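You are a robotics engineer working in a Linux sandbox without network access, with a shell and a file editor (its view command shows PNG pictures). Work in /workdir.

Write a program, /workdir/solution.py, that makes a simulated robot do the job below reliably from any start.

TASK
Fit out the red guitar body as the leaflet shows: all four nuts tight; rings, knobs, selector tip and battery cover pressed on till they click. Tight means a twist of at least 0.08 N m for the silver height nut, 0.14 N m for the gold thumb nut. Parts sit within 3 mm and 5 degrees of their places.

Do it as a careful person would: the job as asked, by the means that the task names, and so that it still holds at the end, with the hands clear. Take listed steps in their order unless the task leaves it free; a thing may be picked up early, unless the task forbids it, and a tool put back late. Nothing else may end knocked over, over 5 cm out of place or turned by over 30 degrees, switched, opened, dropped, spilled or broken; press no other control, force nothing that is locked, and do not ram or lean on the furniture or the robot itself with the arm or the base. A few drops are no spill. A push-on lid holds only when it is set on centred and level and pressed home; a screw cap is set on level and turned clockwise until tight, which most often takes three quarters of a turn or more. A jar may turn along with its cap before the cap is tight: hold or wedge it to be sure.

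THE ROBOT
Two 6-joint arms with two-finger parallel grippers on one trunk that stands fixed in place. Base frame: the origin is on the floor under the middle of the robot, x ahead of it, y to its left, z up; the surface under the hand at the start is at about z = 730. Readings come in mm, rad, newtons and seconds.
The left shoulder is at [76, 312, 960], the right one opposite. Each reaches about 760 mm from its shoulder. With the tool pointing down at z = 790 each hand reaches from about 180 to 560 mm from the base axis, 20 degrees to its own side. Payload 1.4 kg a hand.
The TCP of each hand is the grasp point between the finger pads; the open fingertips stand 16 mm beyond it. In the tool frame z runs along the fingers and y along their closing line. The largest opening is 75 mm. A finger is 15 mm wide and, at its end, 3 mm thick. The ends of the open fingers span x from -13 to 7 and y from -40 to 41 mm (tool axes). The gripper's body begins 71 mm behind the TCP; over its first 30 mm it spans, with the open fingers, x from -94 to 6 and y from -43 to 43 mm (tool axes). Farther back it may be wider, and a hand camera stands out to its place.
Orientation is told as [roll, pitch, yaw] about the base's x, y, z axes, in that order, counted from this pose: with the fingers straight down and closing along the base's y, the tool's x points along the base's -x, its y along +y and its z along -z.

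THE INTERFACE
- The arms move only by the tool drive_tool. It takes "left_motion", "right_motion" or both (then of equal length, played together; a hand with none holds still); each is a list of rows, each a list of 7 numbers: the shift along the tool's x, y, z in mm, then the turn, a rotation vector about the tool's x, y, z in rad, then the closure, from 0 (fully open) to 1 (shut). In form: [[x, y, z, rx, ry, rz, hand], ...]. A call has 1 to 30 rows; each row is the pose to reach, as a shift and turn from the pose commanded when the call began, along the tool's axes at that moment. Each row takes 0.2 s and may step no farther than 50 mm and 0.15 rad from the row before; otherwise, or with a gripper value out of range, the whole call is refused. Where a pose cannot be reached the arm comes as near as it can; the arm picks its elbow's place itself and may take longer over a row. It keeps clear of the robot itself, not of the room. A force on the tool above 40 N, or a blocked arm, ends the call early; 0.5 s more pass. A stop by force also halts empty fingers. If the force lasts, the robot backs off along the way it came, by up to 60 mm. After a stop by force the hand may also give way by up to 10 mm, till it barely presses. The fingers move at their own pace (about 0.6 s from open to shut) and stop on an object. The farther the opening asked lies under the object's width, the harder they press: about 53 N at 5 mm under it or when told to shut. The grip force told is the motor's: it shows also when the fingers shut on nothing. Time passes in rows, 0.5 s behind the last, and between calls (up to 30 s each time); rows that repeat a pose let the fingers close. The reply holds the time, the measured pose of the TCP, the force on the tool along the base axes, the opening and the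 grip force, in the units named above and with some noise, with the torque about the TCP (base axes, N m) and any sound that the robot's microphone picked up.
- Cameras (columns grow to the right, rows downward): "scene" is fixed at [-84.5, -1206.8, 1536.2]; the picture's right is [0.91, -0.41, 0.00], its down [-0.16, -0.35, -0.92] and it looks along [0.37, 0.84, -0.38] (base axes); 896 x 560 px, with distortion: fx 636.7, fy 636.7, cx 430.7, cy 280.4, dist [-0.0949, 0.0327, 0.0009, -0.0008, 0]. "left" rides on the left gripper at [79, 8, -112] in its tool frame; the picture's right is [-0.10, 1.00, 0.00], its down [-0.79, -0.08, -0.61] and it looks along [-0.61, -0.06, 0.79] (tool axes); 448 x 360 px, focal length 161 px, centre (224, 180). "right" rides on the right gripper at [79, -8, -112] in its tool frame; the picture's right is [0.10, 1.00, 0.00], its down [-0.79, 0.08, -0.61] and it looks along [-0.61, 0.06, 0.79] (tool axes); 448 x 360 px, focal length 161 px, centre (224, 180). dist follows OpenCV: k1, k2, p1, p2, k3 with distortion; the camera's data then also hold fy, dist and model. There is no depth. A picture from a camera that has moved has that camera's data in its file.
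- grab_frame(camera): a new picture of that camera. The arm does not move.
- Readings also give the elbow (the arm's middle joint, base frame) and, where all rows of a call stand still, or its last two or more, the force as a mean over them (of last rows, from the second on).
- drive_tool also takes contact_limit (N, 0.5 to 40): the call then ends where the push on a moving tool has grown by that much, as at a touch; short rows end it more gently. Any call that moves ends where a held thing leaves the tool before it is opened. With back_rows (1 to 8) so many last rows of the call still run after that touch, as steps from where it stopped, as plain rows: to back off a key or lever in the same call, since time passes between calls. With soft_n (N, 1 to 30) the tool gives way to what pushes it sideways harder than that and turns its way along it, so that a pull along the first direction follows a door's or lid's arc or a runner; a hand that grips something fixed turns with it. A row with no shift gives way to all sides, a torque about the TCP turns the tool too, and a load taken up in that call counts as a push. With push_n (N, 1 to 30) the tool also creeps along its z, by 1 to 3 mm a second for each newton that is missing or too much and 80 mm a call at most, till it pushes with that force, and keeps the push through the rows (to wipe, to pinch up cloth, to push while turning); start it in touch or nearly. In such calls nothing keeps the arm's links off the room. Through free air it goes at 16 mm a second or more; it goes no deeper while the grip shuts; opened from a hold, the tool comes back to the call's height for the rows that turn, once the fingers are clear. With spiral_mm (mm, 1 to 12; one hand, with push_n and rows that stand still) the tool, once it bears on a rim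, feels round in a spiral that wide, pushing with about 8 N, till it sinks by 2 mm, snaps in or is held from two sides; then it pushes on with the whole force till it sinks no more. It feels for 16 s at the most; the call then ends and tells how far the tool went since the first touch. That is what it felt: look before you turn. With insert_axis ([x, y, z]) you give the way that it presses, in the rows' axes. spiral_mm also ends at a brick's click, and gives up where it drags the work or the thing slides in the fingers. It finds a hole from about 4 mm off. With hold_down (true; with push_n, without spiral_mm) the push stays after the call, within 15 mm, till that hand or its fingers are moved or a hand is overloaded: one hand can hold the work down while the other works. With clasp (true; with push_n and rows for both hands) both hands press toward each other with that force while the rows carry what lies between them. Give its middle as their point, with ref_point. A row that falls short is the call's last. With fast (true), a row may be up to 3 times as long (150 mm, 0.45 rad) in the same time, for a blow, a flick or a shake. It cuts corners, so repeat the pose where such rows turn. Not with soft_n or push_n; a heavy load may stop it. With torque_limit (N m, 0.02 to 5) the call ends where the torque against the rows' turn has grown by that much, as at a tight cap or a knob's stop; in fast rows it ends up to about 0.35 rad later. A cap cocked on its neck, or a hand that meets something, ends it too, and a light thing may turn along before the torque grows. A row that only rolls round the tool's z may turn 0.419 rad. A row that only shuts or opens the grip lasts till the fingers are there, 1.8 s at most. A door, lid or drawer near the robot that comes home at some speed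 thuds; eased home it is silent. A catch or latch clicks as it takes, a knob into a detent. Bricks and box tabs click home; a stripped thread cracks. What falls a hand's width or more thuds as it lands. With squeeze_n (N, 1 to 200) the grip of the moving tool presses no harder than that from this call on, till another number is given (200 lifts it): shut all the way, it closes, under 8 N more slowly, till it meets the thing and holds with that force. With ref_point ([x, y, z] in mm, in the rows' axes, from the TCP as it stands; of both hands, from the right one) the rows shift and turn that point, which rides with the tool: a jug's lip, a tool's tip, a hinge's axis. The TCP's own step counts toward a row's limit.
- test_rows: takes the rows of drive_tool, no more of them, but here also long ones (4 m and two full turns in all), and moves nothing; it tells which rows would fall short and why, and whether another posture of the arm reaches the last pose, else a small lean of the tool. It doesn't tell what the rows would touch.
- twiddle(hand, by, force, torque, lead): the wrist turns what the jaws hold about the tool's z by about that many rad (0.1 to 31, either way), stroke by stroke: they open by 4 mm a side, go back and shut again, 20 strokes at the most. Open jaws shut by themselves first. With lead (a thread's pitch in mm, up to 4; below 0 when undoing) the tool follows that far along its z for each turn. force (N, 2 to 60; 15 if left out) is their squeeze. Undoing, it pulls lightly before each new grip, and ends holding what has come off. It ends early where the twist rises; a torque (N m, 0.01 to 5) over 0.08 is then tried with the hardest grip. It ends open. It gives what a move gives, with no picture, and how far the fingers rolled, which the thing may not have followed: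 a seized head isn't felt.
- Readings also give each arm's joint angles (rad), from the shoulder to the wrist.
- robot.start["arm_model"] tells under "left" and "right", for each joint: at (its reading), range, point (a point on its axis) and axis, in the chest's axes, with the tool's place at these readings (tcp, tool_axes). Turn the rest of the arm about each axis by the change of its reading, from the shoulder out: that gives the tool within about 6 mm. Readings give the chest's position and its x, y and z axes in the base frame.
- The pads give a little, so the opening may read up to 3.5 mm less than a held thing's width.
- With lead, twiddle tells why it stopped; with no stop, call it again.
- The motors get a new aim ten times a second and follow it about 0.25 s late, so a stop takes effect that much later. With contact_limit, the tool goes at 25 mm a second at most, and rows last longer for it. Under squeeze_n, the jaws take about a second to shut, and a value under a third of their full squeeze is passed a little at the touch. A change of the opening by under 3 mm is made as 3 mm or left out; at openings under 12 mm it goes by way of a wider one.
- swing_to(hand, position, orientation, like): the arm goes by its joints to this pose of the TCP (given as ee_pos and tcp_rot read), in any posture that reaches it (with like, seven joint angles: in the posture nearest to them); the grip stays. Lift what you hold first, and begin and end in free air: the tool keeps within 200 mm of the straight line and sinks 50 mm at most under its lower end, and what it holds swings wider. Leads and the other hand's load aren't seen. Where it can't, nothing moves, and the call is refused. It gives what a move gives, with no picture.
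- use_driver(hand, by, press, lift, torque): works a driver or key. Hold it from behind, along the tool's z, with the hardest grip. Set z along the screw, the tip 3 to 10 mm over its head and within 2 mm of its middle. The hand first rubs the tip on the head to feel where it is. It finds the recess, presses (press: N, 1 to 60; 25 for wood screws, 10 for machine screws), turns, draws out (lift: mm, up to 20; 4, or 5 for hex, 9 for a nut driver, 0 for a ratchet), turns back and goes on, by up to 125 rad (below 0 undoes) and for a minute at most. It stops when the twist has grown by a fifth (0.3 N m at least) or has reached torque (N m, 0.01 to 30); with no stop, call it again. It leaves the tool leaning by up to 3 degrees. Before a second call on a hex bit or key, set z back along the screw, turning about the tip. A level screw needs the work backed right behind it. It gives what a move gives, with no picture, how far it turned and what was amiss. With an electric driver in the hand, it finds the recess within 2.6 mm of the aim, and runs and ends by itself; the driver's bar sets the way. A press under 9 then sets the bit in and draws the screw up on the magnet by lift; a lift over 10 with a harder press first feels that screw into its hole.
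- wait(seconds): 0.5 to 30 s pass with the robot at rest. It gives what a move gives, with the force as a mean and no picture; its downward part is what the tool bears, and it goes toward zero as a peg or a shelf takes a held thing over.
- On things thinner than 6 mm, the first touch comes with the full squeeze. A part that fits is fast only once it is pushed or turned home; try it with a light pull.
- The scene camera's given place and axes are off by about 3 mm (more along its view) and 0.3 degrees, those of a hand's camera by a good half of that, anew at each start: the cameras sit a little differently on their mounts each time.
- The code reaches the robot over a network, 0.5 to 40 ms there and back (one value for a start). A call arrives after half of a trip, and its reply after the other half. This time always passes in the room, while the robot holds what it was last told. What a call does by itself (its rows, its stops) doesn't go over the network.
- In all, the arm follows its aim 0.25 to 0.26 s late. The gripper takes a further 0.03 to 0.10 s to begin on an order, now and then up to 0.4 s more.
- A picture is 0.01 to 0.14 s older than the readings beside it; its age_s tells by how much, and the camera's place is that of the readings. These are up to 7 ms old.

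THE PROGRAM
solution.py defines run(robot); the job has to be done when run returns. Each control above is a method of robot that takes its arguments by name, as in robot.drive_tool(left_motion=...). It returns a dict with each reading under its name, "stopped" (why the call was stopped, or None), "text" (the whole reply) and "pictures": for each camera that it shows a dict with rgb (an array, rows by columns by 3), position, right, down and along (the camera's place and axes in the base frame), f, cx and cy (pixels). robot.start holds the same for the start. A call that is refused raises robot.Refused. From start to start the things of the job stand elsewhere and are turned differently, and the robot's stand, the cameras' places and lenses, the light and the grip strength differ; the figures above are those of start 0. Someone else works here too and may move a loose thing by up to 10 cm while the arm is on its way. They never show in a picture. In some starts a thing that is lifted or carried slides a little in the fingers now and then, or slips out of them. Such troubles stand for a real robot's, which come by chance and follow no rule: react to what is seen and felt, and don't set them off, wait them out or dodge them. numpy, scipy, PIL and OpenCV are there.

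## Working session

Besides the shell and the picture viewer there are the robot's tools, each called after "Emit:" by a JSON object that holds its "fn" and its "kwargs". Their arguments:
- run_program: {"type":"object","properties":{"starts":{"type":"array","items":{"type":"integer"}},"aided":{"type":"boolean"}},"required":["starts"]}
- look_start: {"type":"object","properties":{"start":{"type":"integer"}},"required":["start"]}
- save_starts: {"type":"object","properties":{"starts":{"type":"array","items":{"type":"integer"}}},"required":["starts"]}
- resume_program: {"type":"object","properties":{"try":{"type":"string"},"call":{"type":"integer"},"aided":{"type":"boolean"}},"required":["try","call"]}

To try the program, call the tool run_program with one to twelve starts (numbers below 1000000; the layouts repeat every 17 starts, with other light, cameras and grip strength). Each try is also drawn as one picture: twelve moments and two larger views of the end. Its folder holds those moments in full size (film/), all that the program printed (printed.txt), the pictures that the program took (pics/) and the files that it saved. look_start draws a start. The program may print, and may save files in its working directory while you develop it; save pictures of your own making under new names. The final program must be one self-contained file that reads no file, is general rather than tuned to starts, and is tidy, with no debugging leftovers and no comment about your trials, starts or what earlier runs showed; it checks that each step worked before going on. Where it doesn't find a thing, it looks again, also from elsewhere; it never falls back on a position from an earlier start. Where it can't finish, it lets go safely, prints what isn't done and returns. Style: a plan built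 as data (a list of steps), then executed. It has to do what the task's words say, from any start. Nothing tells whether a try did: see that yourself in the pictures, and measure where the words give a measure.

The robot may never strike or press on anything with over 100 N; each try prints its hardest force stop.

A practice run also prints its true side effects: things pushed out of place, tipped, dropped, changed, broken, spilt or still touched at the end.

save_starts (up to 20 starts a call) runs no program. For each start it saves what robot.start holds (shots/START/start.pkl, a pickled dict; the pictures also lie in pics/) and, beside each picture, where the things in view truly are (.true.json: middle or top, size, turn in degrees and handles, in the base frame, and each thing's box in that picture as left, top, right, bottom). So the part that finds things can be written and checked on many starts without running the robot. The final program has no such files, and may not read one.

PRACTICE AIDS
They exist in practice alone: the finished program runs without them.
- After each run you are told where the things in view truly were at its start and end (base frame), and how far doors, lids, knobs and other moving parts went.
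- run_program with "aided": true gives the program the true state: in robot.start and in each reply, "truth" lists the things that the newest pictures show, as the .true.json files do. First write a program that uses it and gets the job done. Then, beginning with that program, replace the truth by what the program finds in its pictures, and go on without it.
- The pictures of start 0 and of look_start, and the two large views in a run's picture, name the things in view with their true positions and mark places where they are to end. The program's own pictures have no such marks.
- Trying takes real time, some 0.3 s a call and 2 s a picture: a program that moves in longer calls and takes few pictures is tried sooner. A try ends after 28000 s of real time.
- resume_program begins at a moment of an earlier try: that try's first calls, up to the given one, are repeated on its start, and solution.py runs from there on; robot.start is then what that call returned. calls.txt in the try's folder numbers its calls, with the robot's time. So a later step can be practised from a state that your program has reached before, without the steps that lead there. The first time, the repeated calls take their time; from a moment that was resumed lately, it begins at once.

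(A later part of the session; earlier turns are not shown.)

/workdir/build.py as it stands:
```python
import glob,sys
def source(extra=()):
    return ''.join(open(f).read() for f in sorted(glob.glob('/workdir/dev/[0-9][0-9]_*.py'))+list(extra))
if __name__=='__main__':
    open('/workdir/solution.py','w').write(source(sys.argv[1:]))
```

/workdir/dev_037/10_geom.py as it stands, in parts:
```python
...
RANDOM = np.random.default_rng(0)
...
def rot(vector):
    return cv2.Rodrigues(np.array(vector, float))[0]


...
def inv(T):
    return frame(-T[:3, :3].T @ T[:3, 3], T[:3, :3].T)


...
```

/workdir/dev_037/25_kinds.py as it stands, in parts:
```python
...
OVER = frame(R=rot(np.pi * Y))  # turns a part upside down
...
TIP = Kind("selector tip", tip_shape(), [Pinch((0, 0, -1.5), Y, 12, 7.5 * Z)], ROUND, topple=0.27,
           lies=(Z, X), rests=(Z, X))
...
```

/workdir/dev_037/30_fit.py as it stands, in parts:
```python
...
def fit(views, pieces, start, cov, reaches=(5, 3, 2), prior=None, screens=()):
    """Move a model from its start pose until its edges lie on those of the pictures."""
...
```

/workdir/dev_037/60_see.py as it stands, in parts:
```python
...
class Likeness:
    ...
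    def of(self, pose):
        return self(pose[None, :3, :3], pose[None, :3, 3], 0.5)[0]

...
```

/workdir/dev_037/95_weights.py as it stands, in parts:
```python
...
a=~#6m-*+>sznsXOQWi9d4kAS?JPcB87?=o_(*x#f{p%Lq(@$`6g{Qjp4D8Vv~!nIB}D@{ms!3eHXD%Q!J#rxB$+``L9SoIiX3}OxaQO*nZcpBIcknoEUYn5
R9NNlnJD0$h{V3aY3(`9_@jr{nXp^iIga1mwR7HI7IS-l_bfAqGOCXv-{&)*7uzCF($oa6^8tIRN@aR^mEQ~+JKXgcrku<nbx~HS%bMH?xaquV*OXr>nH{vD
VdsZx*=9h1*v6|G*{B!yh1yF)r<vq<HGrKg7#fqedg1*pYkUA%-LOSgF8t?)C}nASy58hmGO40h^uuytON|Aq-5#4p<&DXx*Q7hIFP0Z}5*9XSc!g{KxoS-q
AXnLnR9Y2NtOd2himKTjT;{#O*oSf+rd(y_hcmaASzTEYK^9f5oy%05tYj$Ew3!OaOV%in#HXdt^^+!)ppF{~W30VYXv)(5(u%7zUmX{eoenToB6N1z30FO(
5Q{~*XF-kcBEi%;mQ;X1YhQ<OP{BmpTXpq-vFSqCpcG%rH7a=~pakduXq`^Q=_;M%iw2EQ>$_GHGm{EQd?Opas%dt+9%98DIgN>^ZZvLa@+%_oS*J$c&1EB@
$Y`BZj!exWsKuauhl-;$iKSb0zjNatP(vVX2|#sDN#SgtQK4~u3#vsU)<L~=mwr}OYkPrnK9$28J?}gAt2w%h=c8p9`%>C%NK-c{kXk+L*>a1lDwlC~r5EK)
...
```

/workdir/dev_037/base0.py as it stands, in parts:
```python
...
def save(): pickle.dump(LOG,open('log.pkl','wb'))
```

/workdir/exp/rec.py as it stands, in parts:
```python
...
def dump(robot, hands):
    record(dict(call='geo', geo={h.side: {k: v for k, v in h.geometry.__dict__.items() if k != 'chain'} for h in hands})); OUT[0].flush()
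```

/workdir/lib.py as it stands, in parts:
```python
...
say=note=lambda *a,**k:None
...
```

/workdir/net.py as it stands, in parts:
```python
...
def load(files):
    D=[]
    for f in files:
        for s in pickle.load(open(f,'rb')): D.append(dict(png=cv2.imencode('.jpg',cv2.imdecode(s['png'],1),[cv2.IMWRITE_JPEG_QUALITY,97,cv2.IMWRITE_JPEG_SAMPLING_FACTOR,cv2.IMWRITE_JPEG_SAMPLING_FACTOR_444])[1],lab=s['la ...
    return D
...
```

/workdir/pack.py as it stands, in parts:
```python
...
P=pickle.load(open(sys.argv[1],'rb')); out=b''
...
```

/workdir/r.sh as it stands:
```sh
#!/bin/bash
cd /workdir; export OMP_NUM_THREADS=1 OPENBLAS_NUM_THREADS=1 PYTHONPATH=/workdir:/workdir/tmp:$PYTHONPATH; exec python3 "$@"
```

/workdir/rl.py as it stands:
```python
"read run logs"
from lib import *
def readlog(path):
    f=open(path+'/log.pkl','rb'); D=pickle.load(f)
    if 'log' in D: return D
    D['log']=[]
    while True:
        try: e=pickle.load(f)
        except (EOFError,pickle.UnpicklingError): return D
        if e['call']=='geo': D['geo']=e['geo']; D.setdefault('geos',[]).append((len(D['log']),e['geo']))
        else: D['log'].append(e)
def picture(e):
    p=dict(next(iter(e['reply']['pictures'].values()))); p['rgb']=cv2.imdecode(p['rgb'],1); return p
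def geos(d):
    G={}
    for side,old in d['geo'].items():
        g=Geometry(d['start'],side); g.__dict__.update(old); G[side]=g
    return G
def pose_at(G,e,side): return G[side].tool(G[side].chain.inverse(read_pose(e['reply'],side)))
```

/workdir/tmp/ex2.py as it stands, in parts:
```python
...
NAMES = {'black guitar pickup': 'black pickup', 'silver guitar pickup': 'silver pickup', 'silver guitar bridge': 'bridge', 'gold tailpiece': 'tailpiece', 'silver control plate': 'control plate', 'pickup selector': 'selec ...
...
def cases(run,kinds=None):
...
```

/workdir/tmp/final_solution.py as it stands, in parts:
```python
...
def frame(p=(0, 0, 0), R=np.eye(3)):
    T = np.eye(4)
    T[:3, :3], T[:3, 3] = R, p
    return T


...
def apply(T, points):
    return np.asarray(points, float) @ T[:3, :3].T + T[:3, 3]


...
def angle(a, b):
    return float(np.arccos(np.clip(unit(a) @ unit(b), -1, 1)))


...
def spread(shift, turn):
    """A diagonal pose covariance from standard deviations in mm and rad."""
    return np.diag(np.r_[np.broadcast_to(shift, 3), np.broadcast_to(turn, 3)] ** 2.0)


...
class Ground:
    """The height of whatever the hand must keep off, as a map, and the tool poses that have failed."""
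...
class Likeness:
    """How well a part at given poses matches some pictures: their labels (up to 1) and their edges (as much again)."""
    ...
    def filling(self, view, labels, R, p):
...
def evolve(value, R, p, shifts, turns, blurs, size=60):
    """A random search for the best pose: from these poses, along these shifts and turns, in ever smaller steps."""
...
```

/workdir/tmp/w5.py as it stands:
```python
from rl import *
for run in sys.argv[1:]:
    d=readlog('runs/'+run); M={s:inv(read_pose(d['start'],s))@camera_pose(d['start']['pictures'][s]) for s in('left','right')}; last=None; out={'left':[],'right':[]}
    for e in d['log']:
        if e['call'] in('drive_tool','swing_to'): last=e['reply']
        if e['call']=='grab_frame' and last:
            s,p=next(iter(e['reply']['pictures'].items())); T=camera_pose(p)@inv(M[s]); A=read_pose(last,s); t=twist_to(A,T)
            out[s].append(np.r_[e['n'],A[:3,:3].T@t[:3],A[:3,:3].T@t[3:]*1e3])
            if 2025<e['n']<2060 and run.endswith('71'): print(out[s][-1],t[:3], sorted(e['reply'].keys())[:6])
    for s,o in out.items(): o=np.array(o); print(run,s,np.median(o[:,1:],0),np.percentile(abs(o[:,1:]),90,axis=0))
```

```bash
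cd /workdir && cat net.py | head -120; cat label7.py | head -120; cat tmp/odd.py
```

```text
"a small U-shaped net in numpy, and its training: net.py OUT steps [init] [holdout]"
import os; os.environ['OMP_NUM_THREADS']=os.environ['OPENBLAS_NUM_THREADS']='1'
import numpy as np, cv2, pickle, glob, sys, time, gc
from scipy.linalg.blas import sgemm
cv2.setNumThreads(1)
WIDTHS=(20,32,40,40); NC=14; f4=np.float32
def shapes():
    a,b,c,d=WIDTHS
    return [(9,12,a),(9,a,a), (1,4*a,b),(9,b,b),(9,b,b), (1,4*b,c),(9,c,c),(9,c,c), (1,4*c,d),(9,d,d), (1,d,c),(1,c,b),(9,b,b),(1,b,a),(9,a,a),(1,a,NC+1)]
def init(rng):
    P=[]
    for i,(k,m,n) in enumerate(shapes()):
        g=.35 if (k==9 and i>0) or i in(10,11,13,15) else 1
        P+=[(rng.standard_normal((k,m,n))*g*(2/(k*m))**.5).astype(f4),np.zeros(n,f4)]
    P[-1][0]=3; return P
def s2d(x):
    N,H,W,C=x.shape; return x.reshape(N,H//2,2,W//2,2,C).transpose(0,1,3,2,4,5).reshape(N,H//2,W//2,4*C)
def d2s(x):
    N,H,W,C=x.shape; return x.reshape(N,H,W,2,2,C//4).transpose(0,1,3,2,4,5).reshape(N,2*H,2*W,C//4)
def pad(x):
    N,H,W,C=x.shape; o=np.zeros((N,H+2,W+2,C),f4); o[:,1:-1,1:-1]=x; return o
class Tape:
    def __init__(s,P): s.P,s.G,s.i=P,[None]*len(P),0
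    def conv(s,x,relu=True):
        i=s.i; s.i+=2; W,b=s.P[i:i+2]; N,H,Wd,C=x.shape; n=W.shape[2]
        if len(W)==1:
            xf=x.reshape(-1,C); y=(xf@W[0]).reshape(N,H,Wd,n); y+=b
        else:
            xf=pad(x).reshape(-1,C); o=np.zeros((len(xf),n),f4); m=Wd+3; M=len(xf)-2*m; offs=[r*(Wd+2)+c for r in range(3) for c in range(3)]
            for k,off in enumerate(offs): sgemm(1.,W[k].T,xf[off:off+M].T,1.,o[m:m+M].T,overwrite_c=1)
            y=o.reshape(N,H+2,Wd+2,n)[:,1:-1,1:-1]+b
        if relu: np.maximum(y,0,out=y)
        def back(g):
            if relu: g=g*(y>0)
            gf=g.reshape(-1,n); s.G[i+1]=np.ones(len(gf),f4)@gf
            if len(W)==1: s.G[i]=(xf.T@gf)[None]; return (gf@W[0].T).reshape(x.shape)
            gp=pad(g).reshape(-1,n)[m:m+M]; s.G[i]=np.stack([xf[off:off+M].T@gp for off in offs])
            if i==0: return None
            dx=np.zeros_like(xf)
            for k,off in enumerate(offs): sgemm(1.,W[k].T,gp.T,1.,dx[off:off+M].T,trans_a=1,overwrite_c=1)
            return dx.reshape(N,H+2,Wd+2,C)[:,1:-1,1:-1]
        return y,back
    def run(s,x):
        backs=[]; skips=[]; sg={}
        def res(x):
            y,b=s.conv(x); backs.append(lambda g:g+b(g)); return x+y
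        for level,n in enumerate((1,2,2,1)):
            x,b=s.conv(s2d(x)); backs.append((lambda g,b=b,level=level:d2s(b(g))+sg[level-1]) if level else b)
            for _ in range(n): x=res(x)
            skips.append(x)
        for level,n in ((2,0),(1,1),(0,1)):
            y,b=s.conv(x,False); N,H,W,C=y.shape
            x=(skips[level].reshape(N,H,2,W,2,C)+y[:,:,None,:,None]).reshape(N,2*H,2*W,C)
            def up(g,b=b,level=level,sh=(N,H,2,W,2,C)):
                sg[level]=g; g=g.reshape(sh); return b(g[:,:,0,:,0]+g[:,:,0,:,1]+g[:,:,1,:,0]+g[:,:,1,:,1])
            backs.append(up)
            for _ in range(n): x=res(x)
        y,b=s.conv(x,False); backs.append(b); s.backs=backs; return y
    def backward(s,g):
        for b in s.backs[::-1]: g=b(g)
        s.backs=None; return s.G
def prep(rgb): return np.sqrt(rgb.astype(f4)/255)*4-2.4
def predict(P,rgb):
    T=Tape(P); y=T.run(prep(cv2.copyMakeBorder(rgb,0,-rgb.shape[0]%16,0,0,cv2.BORDER_REPLICATE))[None])[0,:rgb.shape[0]//2]; T.backs=None
    e=np.exp(y[...,:NC]-y[...,:NC].max(-1,keepdims=True)); return e/e.sum(-1,keepdims=True),y[...,NC]
def load(files):
    D=[]
    for f in files:
        for s in pickle.load(open(f,'rb')): D.append(dict(png=cv2.imencode('.jpg',cv2.imdecode(s['png'],1),[cv2.IMWRITE_JPEG_QUALITY,97,cv2.IMWRITE_JPEG_SAMPLING_FACTOR,cv2.IMWRITE_JPEG_SAMPLING_FACTOR_444])[1],lab=s['lab'],spots=s['spots'],hard=[],w=s.get('weight',1.)))
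    return D
S=80
def crops(rng,s,n):
    im=cv2.imdecode(s['png'],1); lab=cv2.imdecode(s['lab'],1); out=[]
    for _ in range(n):
        u=rng.random()
        c=s['hard'][rng.integers(len(s['hard']))]+rng.normal(0,8,2) if u<.2 and len(s['hard']) else s['spots'][rng.integers(len(s['spots']))]+rng.normal(0,14,2) if u<.8 and len(s['spots']) else rng.random(2)*[448,360]
        a=rng.uniform(0,2*np.pi) if rng.random()<.5 else rng.normal(0,.3); k=np.exp(rng.uniform(-.35,.3)); A=k*np.array([[np.cos(a),-np.sin(a)],[np.sin(a),np.cos(a)]])@(np.eye(2)+rng.normal(0,.05,(2,2)))*[rng.choice([-1,1]),1]
        t=c-A@np.array([(S-1)/2]*2)
        x=cv2.warpAffine(im,np.c_[A,t],(S,S),flags=cv2.INTER_CUBIC|cv2.WARP_INVERSE_MAP,borderMode=cv2.BORDER_REPLICATE).astype(f4)/255
        y=cv2.warpAffine(lab,np.c_[2*A,t+A@[.5,.5]],(S//2,S//2),flags=cv2.INTER_NEAREST|cv2.WARP_INVERSE_MAP,borderValue=(255,0,0))
        if rng.random()<.4: x=cv2.GaussianBlur(x,(0,0),rng.uniform(.4,1.1))
        elif rng.random()<.3: x=x+rng.uniform(0,1)*(x-cv2.GaussianBlur(x,(0,0),1))
        g=x.mean(-1,keepdims=True); x=np.clip(g+(x-g)*f4(np.exp(rng.normal(0,.12))),0,1)**f4(np.exp(rng.normal(0,.12)))*np.exp(rng.normal(0,.17)+rng.normal(0,.05,3)).astype(f4)
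        x=x+rng.standard_normal(x.shape,f4)*f4(rng.uniform(0,.015))
        out.append((prep(np.clip(x,0,1)*255),y))
    return out
def score(P,D,mine=False):
    I=np.zeros(NC); U=np.zeros(NC)
    for s in D:
        p,h=predict(P,cv2.imdecode(s['png'],1)); lab=cv2.imdecode(s['lab'],1)[::2,::2,0]; c=p.argmax(-1); ok=lab<255
        gc.collect(0)
        I+=np.bincount(lab[ok&(c==lab)],minlength=NC); U+=np.bincount(lab[ok],minlength=NC)+np.bincount(c[ok&(c!=lab)],minlength=NC)
        if mine: s['hard']=np.argwhere(cv2.erode((ok&(c!=lab)).astype(np.uint8),np.ones((2,2))))[:,::-1]*2.
    return (I/np.maximum(U,1)).round(2)
if __name__=='__main__':
    out,steps=sys.argv[1],int(sys.argv[2]); rng=np.random.default_rng(); files=sorted(glob.glob('data/set_*'))
    P=pickle.load(open(sys.argv[3],'rb')) if len(sys.argv)>3 and sys.argv[3]!='-' else init(rng); held=sys.argv[4].split(',') if len(sys.argv)>4 else []
    V=load([f for f in files if any(h in f for h in held)]); D=load([f for f in files if not any(h in f for h in held)]); w=np.array([s['w'] for s in D]); w/=w.sum()
    M=[0*p for p in P]; Q=[0*p for p in P]; t0=time.time(); run=0; pool=[]; peak=float(os.environ.get('LR',2.5e-3))
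    for it in range(1,steps+1):
        if len(pool)<200:
            for i in rng.choice(len(D),40,p=w): pool+=crops(rng,D[i],6)
            pool=[pool[i] for i in rng.permutation(len(pool))]
        B,pool=pool[:16],pool[16:]; x=np.stack([b[0] for b in B]); lab=np.stack([b[1] for b in B]); c=lab[...,0]; ok=c<255; fg=ok&(c>0)
        T=Tape(P); y=T.run(x); z=y[...,:NC]; e=np.exp(z-z.max(-1,keepdims=True)); p=e/(e@np.ones(NC,f4))[...,None]
        hot=np.eye(256,NC,dtype=f4)[c]; wt=(ok+fg*.5).astype(f4)/c.size; g=np.empty_like(y); g[...,:NC]=(p-hot)*wt[...,None]
        d=y[...,NC]-lab[...,1]/f4(255); g[...,NC]=np.clip(d*8,-1,1)*fg*(1/c.size)
        run=.995*run+.005*float((-np.log((p*hot).sum(-1)+1e-6)*wt).sum()); G=T.backward(g)
        n=sum(float((a*a).sum()) for a in G)**.5; k=f4(min(1,.5/n)); lr=peak*min(it/500,1)*(.01+.99*.5*(1+np.cos(np.pi*it/steps)))
        for a,m,q,gr in zip(P,M,Q,G):
            gr=gr*k; m*=.9; m+=.1*gr; q*=.99; q+=.01*gr*gr; a*=f4(1-lr*.02); a-=f4(lr*(1-.99**it)**.5/(1-.9**it))*m/(np.sqrt(q)+1e-8)
        if it%50==0: gc.collect()
        if it%5000==0 or it in(100,1000,steps):
            if it>=5000: score(P,[D[i] for i in rng.permutation(len(D))[:600]],True)
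            print(it,'%.0fs loss %.4f up %.3f'%(time.time()-t0,run,np.abs(d[fg]).mean()),score(P,V[::2]) if V else '',flush=True); pickle.dump(P,open(out,'wb'))
"per-pixel labels for every picture of logged aided runs: label4.py RUN... -> data/set_RUN.pkl"
from label3 import *
SHIFT=frame([1.35,.9,0]); POSES=pickle.load(open('/workdir/data/poses.pkl','rb'))
for k in POSES:
    if k[0]==7 and 'knob' in k[1] and k[6]>80: POSES[k]=POSES[k]@frame(R=rot(np.pi*X))
def true_pose(t,L):
    "pose in the est. frame, and whether the lean's direction is known"
    T=SHIFT@pose_of(t,L); k=canon(POSES,key(L,t))
    if (t['tilt'] or 0)<4 or t['tilt']>176: return T,True
    if POSES.get(k) is not None: return frame(T[:3,3],POSES[k][:3,:3]),True
    return T,False
HOLES=np.zeros((300,400),np.uint8)
for sh in POCKETS.values(): cv2.fillPoly(HOLES,[(sh.edges[:,:2]+[200,150]).round().astype(np.int32)],1)
def render(v,parts,unsure):
    cls=np.zeros(v.size[::-1],np.uint8); up=cls.copy(); depth=np.full(cls.shape,np.inf)
    for kind,T in parts:
        c=cast(v,kind.shape,T)
        if c is None: continue
        box,d,p=c
        for sh,S in [*v.screens[:2],(BODY,np.eye(4)),(SLAB,np.eye(4))]:
            _,e,hit=cast(v,sh,S,box)
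            if sh is BODY: e=np.where(HOLES[np.clip(hit[...,1]+150,0,299).astype(int),np.clip(hit[...,0]+200,0,399).astype(int)]>0,np.inf,e)
            d=np.where(e<d-(0 if sh in FINGERS.values() else 1.5),np.inf,d)
        m=d<depth[box]; depth[box][m]=d[m]; cls[box][m]=ORDER.index(kind)+1
        cls[box][m&(cast(v,*v.screens[2],box)[1]<d)]=255
        z=abs(p[...,2])/kind.top if kind.two_sided else (p[...,2]-kind.bottom)/(kind.top-kind.bottom)
        up[box][m]=(np.clip(z,0,1)*255)[m]
    for kind,T in unsure:
        uv,d=v.project(T[:3,3]); r=np.linalg.norm(kind.corners,axis=1).max()*v.f/d*(1+.5*np.linalg.norm(uv-v.centre)/v.f)
        if d>15 and r<300 and abs(uv).max()<2000: cls[(cv2.circle(np.zeros_like(cls),tuple(uv.astype(int).tolist()),int(r+2),1,-1)>0)&(cls==0)]=255
    return cls,up
def label(run,every=1):
    L=int(run.split('start')[1])%17; d=readlog(run); G=geos(d); out=[]; kept=[]; todo=[]; last={}; width={}; low=0; pose={}; snaps=d.get('geos',[])
    pics=[e for e in d['log'] if e['call']=='grab_frame']; examined={n for e in d['log'] if e.get('tag')=='examine' for n,_,_ in e['views']}
    for e in pics[::-1]:
        for name in NAMES:
            ts=[t for t in things(e) if t['name']==name]
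            last[name]=(ts+[t for t in last.get(name,[]) if all(np.linalg.norm(np.subtract(t['centre'],u['centre']))>8 for u in ts)])[:COUNT[NAMES[name]]]
    for at,e in enumerate(d['log']):
        while snaps and (snaps[0][0]<at or at==0):
            if at: snaps=snaps[1:]
            if snaps:
                for side in G: G[side].__dict__.update(snaps[0][1][side])
            if not at: break
        for side in G:
            if 'reply' in e and side+'_width' in e['reply']: width[side]=e['reply'][side+'_width']; pose[side]=read_pose(e['reply'],side)
        if e['call']!='grab_frame' or e['args']['camera'] not in G: continue
        side=e['args']['camera']; g=G[side]
        if len(g.errors)==17: g.errors=np.r_[g.errors,0,0,0]; g.cov=np.pad(g.cov,(0,3))
        pass; pic=picture(e); parts=[]; unsure=[]; open_=[]
        q=g.chain.inverse(pose[side]); T=g.tool(q)
        for name,kind in NAMES.items():
            ts=[t for t in things(e) if t['name']==name]
            last[name]=(ts+[t for t in last[name] if all(np.linalg.norm(np.subtract(t['centre'],u['centre']))>8 for u in ts)])[:COUNT[kind]]
            for i,t in enumerate(last[name]):
                P,known=true_pose(t,L)
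                (parts if known and i<len(ts) else unsure).append((kind,P))
                if not known and i<len(ts): open_.append((kind,P,t))
        if any(np.linalg.norm(twist_to(T,K)*[1,1,1,80,80,80])<10 for K in kept[-400:]): continue
        cam=T@g.mount; odd=any(np.linalg.norm(P[:3,3]-cam[:3,3])<300 and angle(P[:3,3]-cam[:3,3],cam[:3,2])<.85 and np.linalg.norm(P[:3,3]-T[:3,3])>60 for _,P,_ in open_)
        if not any("pickup" in t["name"] and (t.get("tilt") or 0)>60 and np.linalg.norm((SHIFT@pose_of(t,L))[:3,3]-cam[:3,3])<380 and angle((SHIFT@pose_of(t,L))[:3,3]-cam[:3,3],cam[:3,2])<.95 for t in things(e)): continue
        v=View(pic,T@g.mount,[(sh,T@l) for sh,l in hand_pieces(width.get(side,75))]); v.tool=T; own=list(v.screens)
        model=[(s,np.eye(4)) for s in POCKETS.values()]+BOARD_MARKS+[(k.shape,P) for k,P in parts if P[2,3]<-15 and P[2,2]>.998]
        v.screens+=[(k.shape,P) for k,P in parts+unsure if P[2,3]>=-15]
        r=fit([v],model,np.eye(4),g.doubt(q,0)+spread(1,.002),(5,3,2)); v.screens=own
        if r.score<.42: low+=1; continue
        v.move(inv(r.pose)); kept.append(T)
        for i,(kind,P) in enumerate(parts):
            if np.linalg.norm(P[:3,3]-v.eye)<220:
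                f=fit([v],kind.shape,P,spread(.5,[.02,.02,.01]),(3,2),screens=[(BODY,np.eye(4))]+[(k.shape,Q) for k,Q in parts if Q is not P and np.linalg.norm(Q[:3,3]-P[:3,3])<60])
                if f.score>.5: parts[i]=(kind,f.pose)
        todo.append((v,parts,unsure,open_,pic,e,side,width.get(side,75)))
    groups={}
    for v,_,_,open_,*_ in todo:
        for kind,P,t in open_:
            if v.shows(P[None,:3,3],15,FIXTURES)[0]: groups.setdefault(canon(groups,key(L,t)),(kind,t,[]))[2].append(v)
    solved={}
    for k,(kind,t,vs) in groups.items():
        p=(SHIFT@pose_of(t,L))[:3,3]; vs=[v for v in sorted(vs,key=lambda v:np.linalg.norm(v.eye-p))[:5] if np.linalg.norm(v.eye-p)<300]
        if len(vs)<2 or kind.plain: continue
        rs=[fit(vs,kind.shape,SHIFT@pose_of(t,L,phi),spread(.7,.08),(3,2)) for phi in np.arange(24)*np.pi/12]
        r=max(rs,key=lambda r:r.score); other=max([o.score for o in rs if o.pose[:2,2]@r.pose[:2,2]<0],default=0)
        print('\n  ',k,len(vs),'%.2f/%.2f'%(r.score,other),end='')
        if r.score>.42 and r.score>other+.05: solved[k]=r.pose
    for v,parts,unsure,open_,pic,e,side,w in todo:
        for kind,P,t in open_:
            k=canon(solved,key(L,t))
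            if k in solved: unsure=[u for u in unsure if u[1] is not P]; parts.append((kind,solved[k]))
        cls,up=render(v,parts,unsure)
        uv=[v.project(P[:3,3])[0] for kind,P in parts if v.shows(P[None,:3,3],-3)[0]]
        c=cls[::2,::2]; p=np.dstack([1-v.labels[...,-2],v.labels[...,:-2]]); wrong=cv2.erode(((c<255)&(p.argmax(2)!=c)).astype(np.uint8),np.ones((2,2))).sum()
        out.append(dict(weight=float(1+min(wrong/25,4)),png=cv2.imencode('.jpg',pic['rgb'],[cv2.IMWRITE_JPEG_QUALITY,98,cv2.IMWRITE_JPEG_SAMPLING_FACTOR,cv2.IMWRITE_JPEG_SAMPLING_FACTOR_444])[1],lab=cv2.imencode('.png',np.dstack([cls,up,up*0]))[1],spots=np.array(uv).reshape(-1,2),parts=[(k.name,P) for k,P in parts],camera=v.pose,tool=v.tool,width=w,f=pic['f'],cx=pic['cx'],cy=pic['cy'],n=e['n']))
    pickle.dump(out[::every],open('data/odd_'+run.split('/')[-1]+'.pkl','wb')); print(run[5:],len(out),'low',low,'w %.1f'%np.mean([o['weight'] for o in out]),end='; ',flush=True)
if __name__=='__main__':
    for run in sys.argv[1:]: label(run,int(os.environ.get('EVERY',1)))
from lib import *
ims=[]; i=KINDS.index(SILVER_PICKUP)+1
for f in sorted(glob.glob('data/odd_*')):
    S=pickle.load(open(f,'rb')); keep=[]
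    for s in S:
        lab=cv2.imdecode(s['lab'],1); m=lab[...,0]==i; P=[P for k,P in s['parts'] if k=='silver pickup']
        if m.sum()<150 or not P: continue
        s['spots']=np.argwhere(m)[::max(1,m.sum()//20),::-1].astype(float); s['weight']=26. if P[0][2,2]<-.5 else 7.; keep.append(s)
        if m.sum()>900:
            y,x=np.argwhere(m).mean(0); im=cv2.imdecode(s['png'],1)[...,::-1]
            L=np.dstack([(lab[...,0]==255)*128,m*255,m*lab[...,1]]).astype(np.uint8)
            ims+=[cv2.resize(cv2.getRectSubPix(np.ascontiguousarray(a),(110,110),(x,y)),(140,140)) for a in (im,L)]
    print(f,len(keep),sum(s['weight']>7 for s in keep)); pickle.dump(keep,open(f.replace('odd_','set_odd'),'wb'))
print(len(ims)); montage(ims[:96],12,'tmp/a.png')
```

```bash
cd /workdir && cat > tmp/tipdir.py <<'E'
from ex2 import *
import lib
def gather_tip(runs):
    out=[];P={}
    for path in sorted(sum((glob.glob(f'/workdir/runs/{r}_start*') for r in runs),[])):
        txt=open(path+'/say.txt').read() if os.path.exists(path+'/say.txt') else ''
        m=txt.split('\nselector tip')
        if len(m)<2: continue
        sec=m[1].split('\nknob')[0]
        if not any('seen' in l and 'trueT' in l and 60<int(l.split('trueT')[1].split()[0]) for l in sec.split('\n')): continue
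        d=readlog(path); name=path.split('/')[-1]; b=d['geo']['left']['body']
        B=frame([1.35,.9,0])@inv(frame([467+50*round((b[0,3]-467)/50),42+50*round((b[1,3]-42)/50),778],rot(-np.pi/2*Z)))
        pics={};width={}
        for e in d['log']:
            for s in ('left','right'):
                if 'reply' in e and s+'_width' in e['reply']: width[s]=e['reply'][s+'_width']
            if e['call']=='grab_frame': pics[e['n']]=(e,width[e['args']['camera']])
            if e.get('tag')=='examine' and e['kind']=='selector tip':
                ts=[(apply(B,t['centre']),t) for t in pics[e['views'][-1][0]][0]['reply'].get('truth') or [] if NAMES.get(t['name'])==e['kind']]
                p,t=min(ts,key=lambda a:np.linalg.norm(a[0]-e['spot'])) if ts else (None,None)
                for n,_,_ in e['views']: P[name,n]=(next(iter(pics[n][0]['reply']['pictures'].values())),pics[n][1])
                out.append(dict(run=name,kind=e['kind'],spot=e['spot'],pose=e['pose'],shown=e['shown'],views=e['views'],parts=e['parts'],true=p,t=t))
    pickle.dump((out,P),open(f'/workdir/data/ex2_tip.pkl','wb')); print(len(out))
if __name__=='__main__':
    gather_tip(['031','032','034','035','036','037'])
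    out,_=pickle.load(open('/workdir/data/ex2_tip.pkl','rb'))
    last=None
    for c in out:
        if c['run']!=last: print('\n',c['run'],end=': '); last=c['run']
        print('%s/T%.0f'%(c['t'] and c['t'].get('tilt'),np.degrees(angle(c['pose'][:3,2],Z))),end=' ')
E
ls runs/036_start213/ | head; time ./r.sh tmp/tipdir.py | cut -c1-200; head -c 300 data/w5.py; cat pack.py | head -20
```

```text
calls.txt
film
film.png
log.pkl
pics
printed.txt
say.txt
solution.py
427

 031_start137: 86/T70 86/T32 89/T90 89/T90 0/T0 0/T0 
 031_start138: 89/T90 89/T90 0/T0 0/T0 
 031_start139: 89/T90 89/T90 0/T0 0/T0 
 031_start140: 89/T75 89/T90 0/T0 0/T0 
 031_start143: 89/T90 89/T90 0/T0 0/T0 
 031_start144: 89/T90 89/T90 0/T0 0/T0 
 031_start145: 89/T69 89/T90 0/T0 0/T0 
 031_start146: 89/T90 89/T90 0/T0 0/T0 
 031_start149: 90/T90 90/T90 89/T90 89/T90 89/T0 89/T90 89/T90 89/T31 89/T90 89/T90 89/T90 89/T90 89/T0 89/T90 89/T90 89/T90 88/T0 88/T90 88/T90 90/T28 90/T90 90/T90 88/T90 88/T90 88/T90 88/T90 0/T0 0
 031_start150: 90/T90 90/T90 0/T0 0/T0 
 031_start151: 89/T90 89/T90 0/T0 0/T0 
 031_start152: 90/T90 90/T90 90/T90 90/T90 0/T0 0/T0 
 032_start153: 89/T90 89/T90 0/T0 0/T0 
 032_start156: 89/T90 89/T90 90/T90 90/T76 90/T90 90/T90 0/T0 0/T0 
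 032_start157: 89/T90 89/T90 0/T0 0/T0 
 032_start158: 89/T78 89/T90 89/T90 89/T90 0/T0 0/T0 
 032_start159: 89/T90 89/T90 0/T0 0/T0 
 032_start160: 89/T90 89/T90 0/T0 0/T0 
 032_start161: 89/T90 89/T90 0/T0 0/T0 
 032_start162: 89/T79 89/T90 0/T0 0/T0 
 032_start164: 89/T90 89/T90 0/T0 0/T0 
 032_start165: 89/T90 89/T90 0/T0 0/T0 
 032_start166: 90/T90 90/T90 90/T90 90/T90 90/T90 90/T90 90/T90 90/T90 90/T90 90/T90 90/T90 90/T90 90/T0 89/T90 89/T90 89/T32 89/T90 89/T90 89/T90 89/T90 89/T0 89/T0 89/T90 89/T0 89/T90 90/T90 90/T0 9
 032_start174: 89/T90 89/T90 0/T0 0/T0 
 034_start170: 89/T90 89/T90 0/T0 0/T0 
 034_start171: 86/T71 86/T72 0/T0 0/T0 
 034_start172: 89/T90 89/T90 0/T0 0/T0 
 034_start173: 89/T90 89/T90 90/T90 90/T90 0/T0 0/T0 
 034_start175: 89/T90 89/T90 89/T90 89/T90 89/T90 0/T0 0/T0 
 034_start176: 89/T90 89/T90 0/T0 0/T0 
 034_start180: 89/T90 89/T90 0/T0 0/T0 
 034_start182: 89/T90 89/T90 0/T0 0/T0 
 034_start183: 90/T90 90/T33 90/T83 90/T51 90/T90 90/T90 90/T90 90/T90 90/T90 0/T0 0/T0 
 034_start184: 89/T90 89/T90 0/T0 0/T0 
 034_start185: 89/T90 89/T90 0/T0 0/T0 
 034_start186: 90/T41 90/T90 88/T90 88/T90 0/T0 0/T0 
 035_start188: 86/T36 86/T34 89/T90 89/T90 0/T0 0/T0 
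 035_start189: 89/T90 89/T90 0/T0 0/T0 
 035_start190: 89/T90 89/T90 0/T0 0/T0 
 035_start192: 89/T65 89/T83 89/T90 89/T90 89/T90 89/T90 0/T0 0/T0 
 035_start193: 89/T90 89/T90 0/T0 0/T0 
 035_start194: 89/T90 89/T90 0/T0 0/T0 
 035_start195: 89/T90 89/T90 0/T0 0/T0 
 035_start196: 89/T90 89/T90 0/T0 0/T0 
 035_start197: 89/T90 89/T90 0/T0 0/T0 
 035_start198: 89/T90 89/T90 0/T0 0/T0 
 035_start202: 89/T90 89/T90 0/T166 0/T0 0/T0 
 036_start204: 89/T90 89/T90 0/T0 0/T0 
 036_start205: 86/T34 86/T31 89/T90 89/T90 89/T90 0/T0 0/T0 
 036_start206: 89/T90 89/T90 0/T0 0/T0 
 036_start207: 89/T90 89/T69 89/T90 89/T90 0/T0 0/T0 
 036_start209: 89/T90 89/T90 89/T90 89/T90 0/T0 0/T0 
 036_start212: 89/T90 89/T90 0/T0 0/T0 
 036_start213: 89/T90 89/T90 0/T0 0/T0 
 036_start215: 89/T90 89/T90 0/T0 0/T0 
 036_start216: 88/T90 88/T90 89/T90 89/T90 89/T90 0/T0 0/T0 
 036_start217: 90/T90 90/T90 90/T90 90/T0 90/T90 90/T90 90/T51 89/T90 89/T90 0/T0 0/T0 
 036_start218: 89/T90 89/T90 0/T0 0/T0 
 036_start220: 90/T54 90/T90 90/T90 90/T90 0/T0 0/T0 
 037_start210: 89/T90 89/T90 0/T0 0/T0 
 037_start211: 89/T90 89/T90 0/T0 0/T0 
 037_start214: 89/T90 89/T90 0/T0 0/T0 
 037_start219: 89/T90 89/T90 0/T0 0/T0 
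 037_start222: 86/T35 86/T34 88/T90 88/T90 88/T90 88/T90 0/T0 0/T0 
 037_start223: 89/T90 89/T90 0/T0 0/T0 
 037_start226: 89/T90 89/T90 88/T90 88/T90 0/T0 0/T0 
 037_start228: 89/T90 89/T90 0/T0 0/T0 
 037_start229: 90/T90 90/T90 90/T90 180/T0 180/T0 180/T0 180/T0 180/T0 180/T0 180/T0 180/T0 None/T0 None/T0 88/T90 88/T90 0/T0 0/T0 
 037_start230: 89/T90 89/T90 0/T0 0/T0 
 037_start234: 90/T90 90/T90 90/T90 180/T0 180/T0 180/T0 180/T0 180/T0 180/T0 None/T0 None/T0 180/T0 180/T0 180/T0 180/T0 180/T0 180/T0 None/T0 None/T0 
 037_start235: 90/T90 90/T90 0/T0 0/T0 


# For each layer of the net: scales and biases (float16), then weights (int8); packed.
NET_WEIGHTS = """
c-m~bS*&GQn%}kNJ?}H#d59YkIaFq4R%H!6LU&rSuna;rLP&rc5C|SXhzF2Bf(LBbV0f~OkU?!M1~C}7-R|n{65U3)?OStJPLUZy#*Mi1aOShm+4EjAJ6<aD
p(CUlOA$Brw7&2E{eJtNzjT=Gm;0LsU*G#{2fumn`u^`8z=QDcx7t7d>i++H@ZTQ%2m8+s|N"pack.py NET.pkl -> dev/95_weights.py"
import pickle,sys,numpy as np,zlib,base64,textwrap
P=pickle.load(open(sys.argv[1],'rb')); out=b''
for W,b in zip(P[::2],P[1::2]):
    scale=(np.abs(W).max((0,1))/63+1e-6).astype('<f2')
    out+=scale.tobytes()+b.astype('<f2').tobytes()+np.clip((W/scale.astype(np.float32)).round(),-127,127).astype(np.int8).tobytes()
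t=base64.b85encode(zlib.compress(out,9)).decode()
open('/workdir/dev/95_weights.py','w').write('\n\n# For each layer of the net: scales and biases (float16), then weights (int8); packed.\nNET_WEIGHTS = """\n'+'\n'.join(t[i:i+120] for i in range(0,len(t),120))+'\n"""\n')
print(len(t))
real	0m11.423s
user	0m8.838s
sys	0m2.389s
```

```bash
cd /workdir && cat > tmp/tipdir2.py <<'E'
from ex2 import *
import lib
ns={}; exec(open(f'/workdir/data/{sys.argv[1]}.py').read(),ns); lib.NET_WEIGHTS=ns['NET_WEIGHTS']
out,_=pickle.load(open('/workdir/data/ex2_tip.pkl','rb'))
want={}
for i,(c,d) in enumerate(zip(out,out[1:])):
    if c['run']==d['run'] and c['t'] and d['t'] and 80<c['t']['tilt']<100 and (d['t']['tilt']or 0) in(0,180) and abs(c['pose'][2,2])<.3: want[i]=d['t']['tilt']==180
R=[]
for i,c in enumerate(cases('tip')):
    if i not in want or c['run'][:3]<'034': continue
    good=c['pose']@OVER if want[i] else c['pose']; L=Likeness(TIP,c['vs'],c['spot']); G=Ground(c['others'])
    def best(T):
        R=np.array([T[:3,:3]]*60); p=T[:3,3]+RANDOM.normal(size=(60,3))*[1,1,0]
        T=evolve(L,R,p,[X,Y],[.1*Z],(1.2,.5,.5,.5)); return L.of(T),sum(w*L.filling(v,l,T[None,:3,:3],T[None,:3,3])[0] for v,l,w in L.looks)/sum(w for _,_,w in L.looks),fit(c['vs'],TIP.shape,T,spread(.5,.02),(2,2)).found
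    a,b=best(good),best(good@OVER); R.append((a[0]-b[0],a[1]-b[1],a[2]/b[2],int(c['run'][9:])))
R=np.array(R); o=np.argsort(R[:,0]); print(sys.argv[1],len(R),'mean',R[:,:3].mean(0)); print(R[o[:8]].round(2).tolist())
E
(./r.sh tmp/tipdir2.py w5 & ./r.sh tmp/tipdir2.py w8; wait)
```

```text
w8 47 mean [0.1  0.   1.15]
[[-0.06, -0.07, 1.05, 186.0], [-0.05, -0.08, 1.16, 217.0], [-0.03, -0.09, 1.42, 234.0], [-0.03, -0.07, 1.09, 195.0], [-0.03, -0.09, 1.17, 188.0], [-0.03, -0.07, 1.32, 229.0], [-0.03, -0.06, 1.13, 220.0], [-0.02, -0.09, 1.3, 189.0]]
w5 47 mean [ 0.09 -0.01  1.15]
[[-0.03, -0.08, 1.31, 229.0], [-0.01, -0.09, 1.3, 223.0], [-0.01, -0.07, 1.1, 175.0], [-0.01, -0.07, 1.43, 234.0], [-0.0, -0.04, 1.23, 212.0], [-0.0, -0.04, 1.15, 217.0], [0.0, -0.11, 1.34, 206.0], [0.01, -0.03, 1.14, 220.0]]
```

```bash
cd /workdir && cat > tmp/tipdir3.py <<'E'
from ex2 import *
out,_=pickle.load(open('/workdir/data/ex2_tip.pkl','rb'))
want={}
for i,(c,d) in enumerate(zip(out,out[1:])):
    if c['run']==d['run'] and c['t'] and d['t'] and 80<c['t']['tilt']<100 and (d['t']['tilt']or 0) in(0,180) and abs(c['pose'][2,2])<.3: want[i]=d['t']['tilt']==180
R=[]
for i,c in enumerate(cases('tip')):
    if i not in want or i%2!=int(sys.argv[1]): continue
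    good=c['pose']@OVER if want[i] else c['pose']; L=Likeness(TIP,c['vs'],c['spot'])
    def best(T):
        R=np.array([T[:3,:3]]*60); p=T[:3,3]+RANDOM.normal(size=(60,3))*[1,1,0]
        T2=evolve(L,R,p,[X,Y],[.1*Z],(1.2,.5,.5,.5))
        each=[fit([v],TIP.shape,T2,spread(1,.03),(3,2)) for v in c['vs']]
        f=fit(c['vs'],TIP.shape,T,spread(1,.015),(3,2))
        return L.of(T2),fit(c['vs'],TIP.shape,T2,spread(.5,.02),(2,2)).found,f.found,sum(e.found for e in each),np.mean([e.score for e in each])
    a,b=best(good),best(good@OVER); R.append((a[0]-b[0],np.log(a[1]/b[1]),np.log(a[2]/b[2]),np.log(a[3]/b[3]),a[4]-b[4],int(c['run'][9:])))
np.save(f'tmp/tipdir{sys.argv[1]}.npy',R)
E
(./r.sh tmp/tipdir3.py 0 & ./r.sh tmp/tipdir3.py 1; wait); python3 -c "
import numpy as np
np.set_printoptions(suppress=True,precision=2,linewidth=200)
R=np.vstack([np.load(f'tmp/tipdir{i}.npy') for i in (0,1)]); print(len(R),R.mean(0),R.std(0))
for j in range(5): print(j,np.sort(R[:,j])[:10])
for j in (1,2,3):
  for k in (.25,.5,1): s=R[:,0]+k*R[:,j]; print(j,k,np.sort(s)[:6],s.mean()/s.std())
"
```

```text
70 [  0.1    0.14   0.15   0.12   0.12 186.5 ] [ 0.12  0.11  0.12  0.12  0.07 28.74]
0 [-0.06 -0.05 -0.04 -0.03 -0.03 -0.03 -0.03 -0.03 -0.03 -0.02]
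1 [-0.16 -0.16 -0.15 -0.06 -0.05 -0.01  0.01  0.01  0.01  0.02]
2 [-0.18 -0.17 -0.14 -0.13 -0.07 -0.05 -0.02 -0.    0.    0.01]
3 [-0.14 -0.14 -0.14 -0.08 -0.08 -0.07 -0.06 -0.05 -0.03 -0.03]
4 [-0.03  0.01  0.01  0.01  0.01  0.03  0.04  0.04  0.04  0.04]
1 0.25 [-0.05 -0.01  0.01  0.01  0.02  0.02] 1.2783487422831683
1 0.5 [-0.03  0.03  0.04  0.06  0.06  0.06] 1.7746953305218698
1 1 [-0.01  0.05  0.1   0.1   0.11  0.11] 2.41968298974513
2 0.25 [-0.04 -0.01  0.01  0.02  0.02  0.03] 1.2943521493596295
2 0.5 [-0.02  0.02  0.05  0.06  0.06  0.07] 1.7932267703609797
2 1 [0.01 0.04 0.09 0.09 0.11 0.11] 2.3789506119938904
3 0.25 [-0.05 -0.01 -0.01  0.01  0.02  0.02] 1.2938605997420398
3 0.5 [-0.04  0.01  0.02  0.04  0.05  0.06] 1.8564954944591017
3 1 [-0.02  0.05  0.07  0.08  0.09  0.09] 2.569338631215307
```

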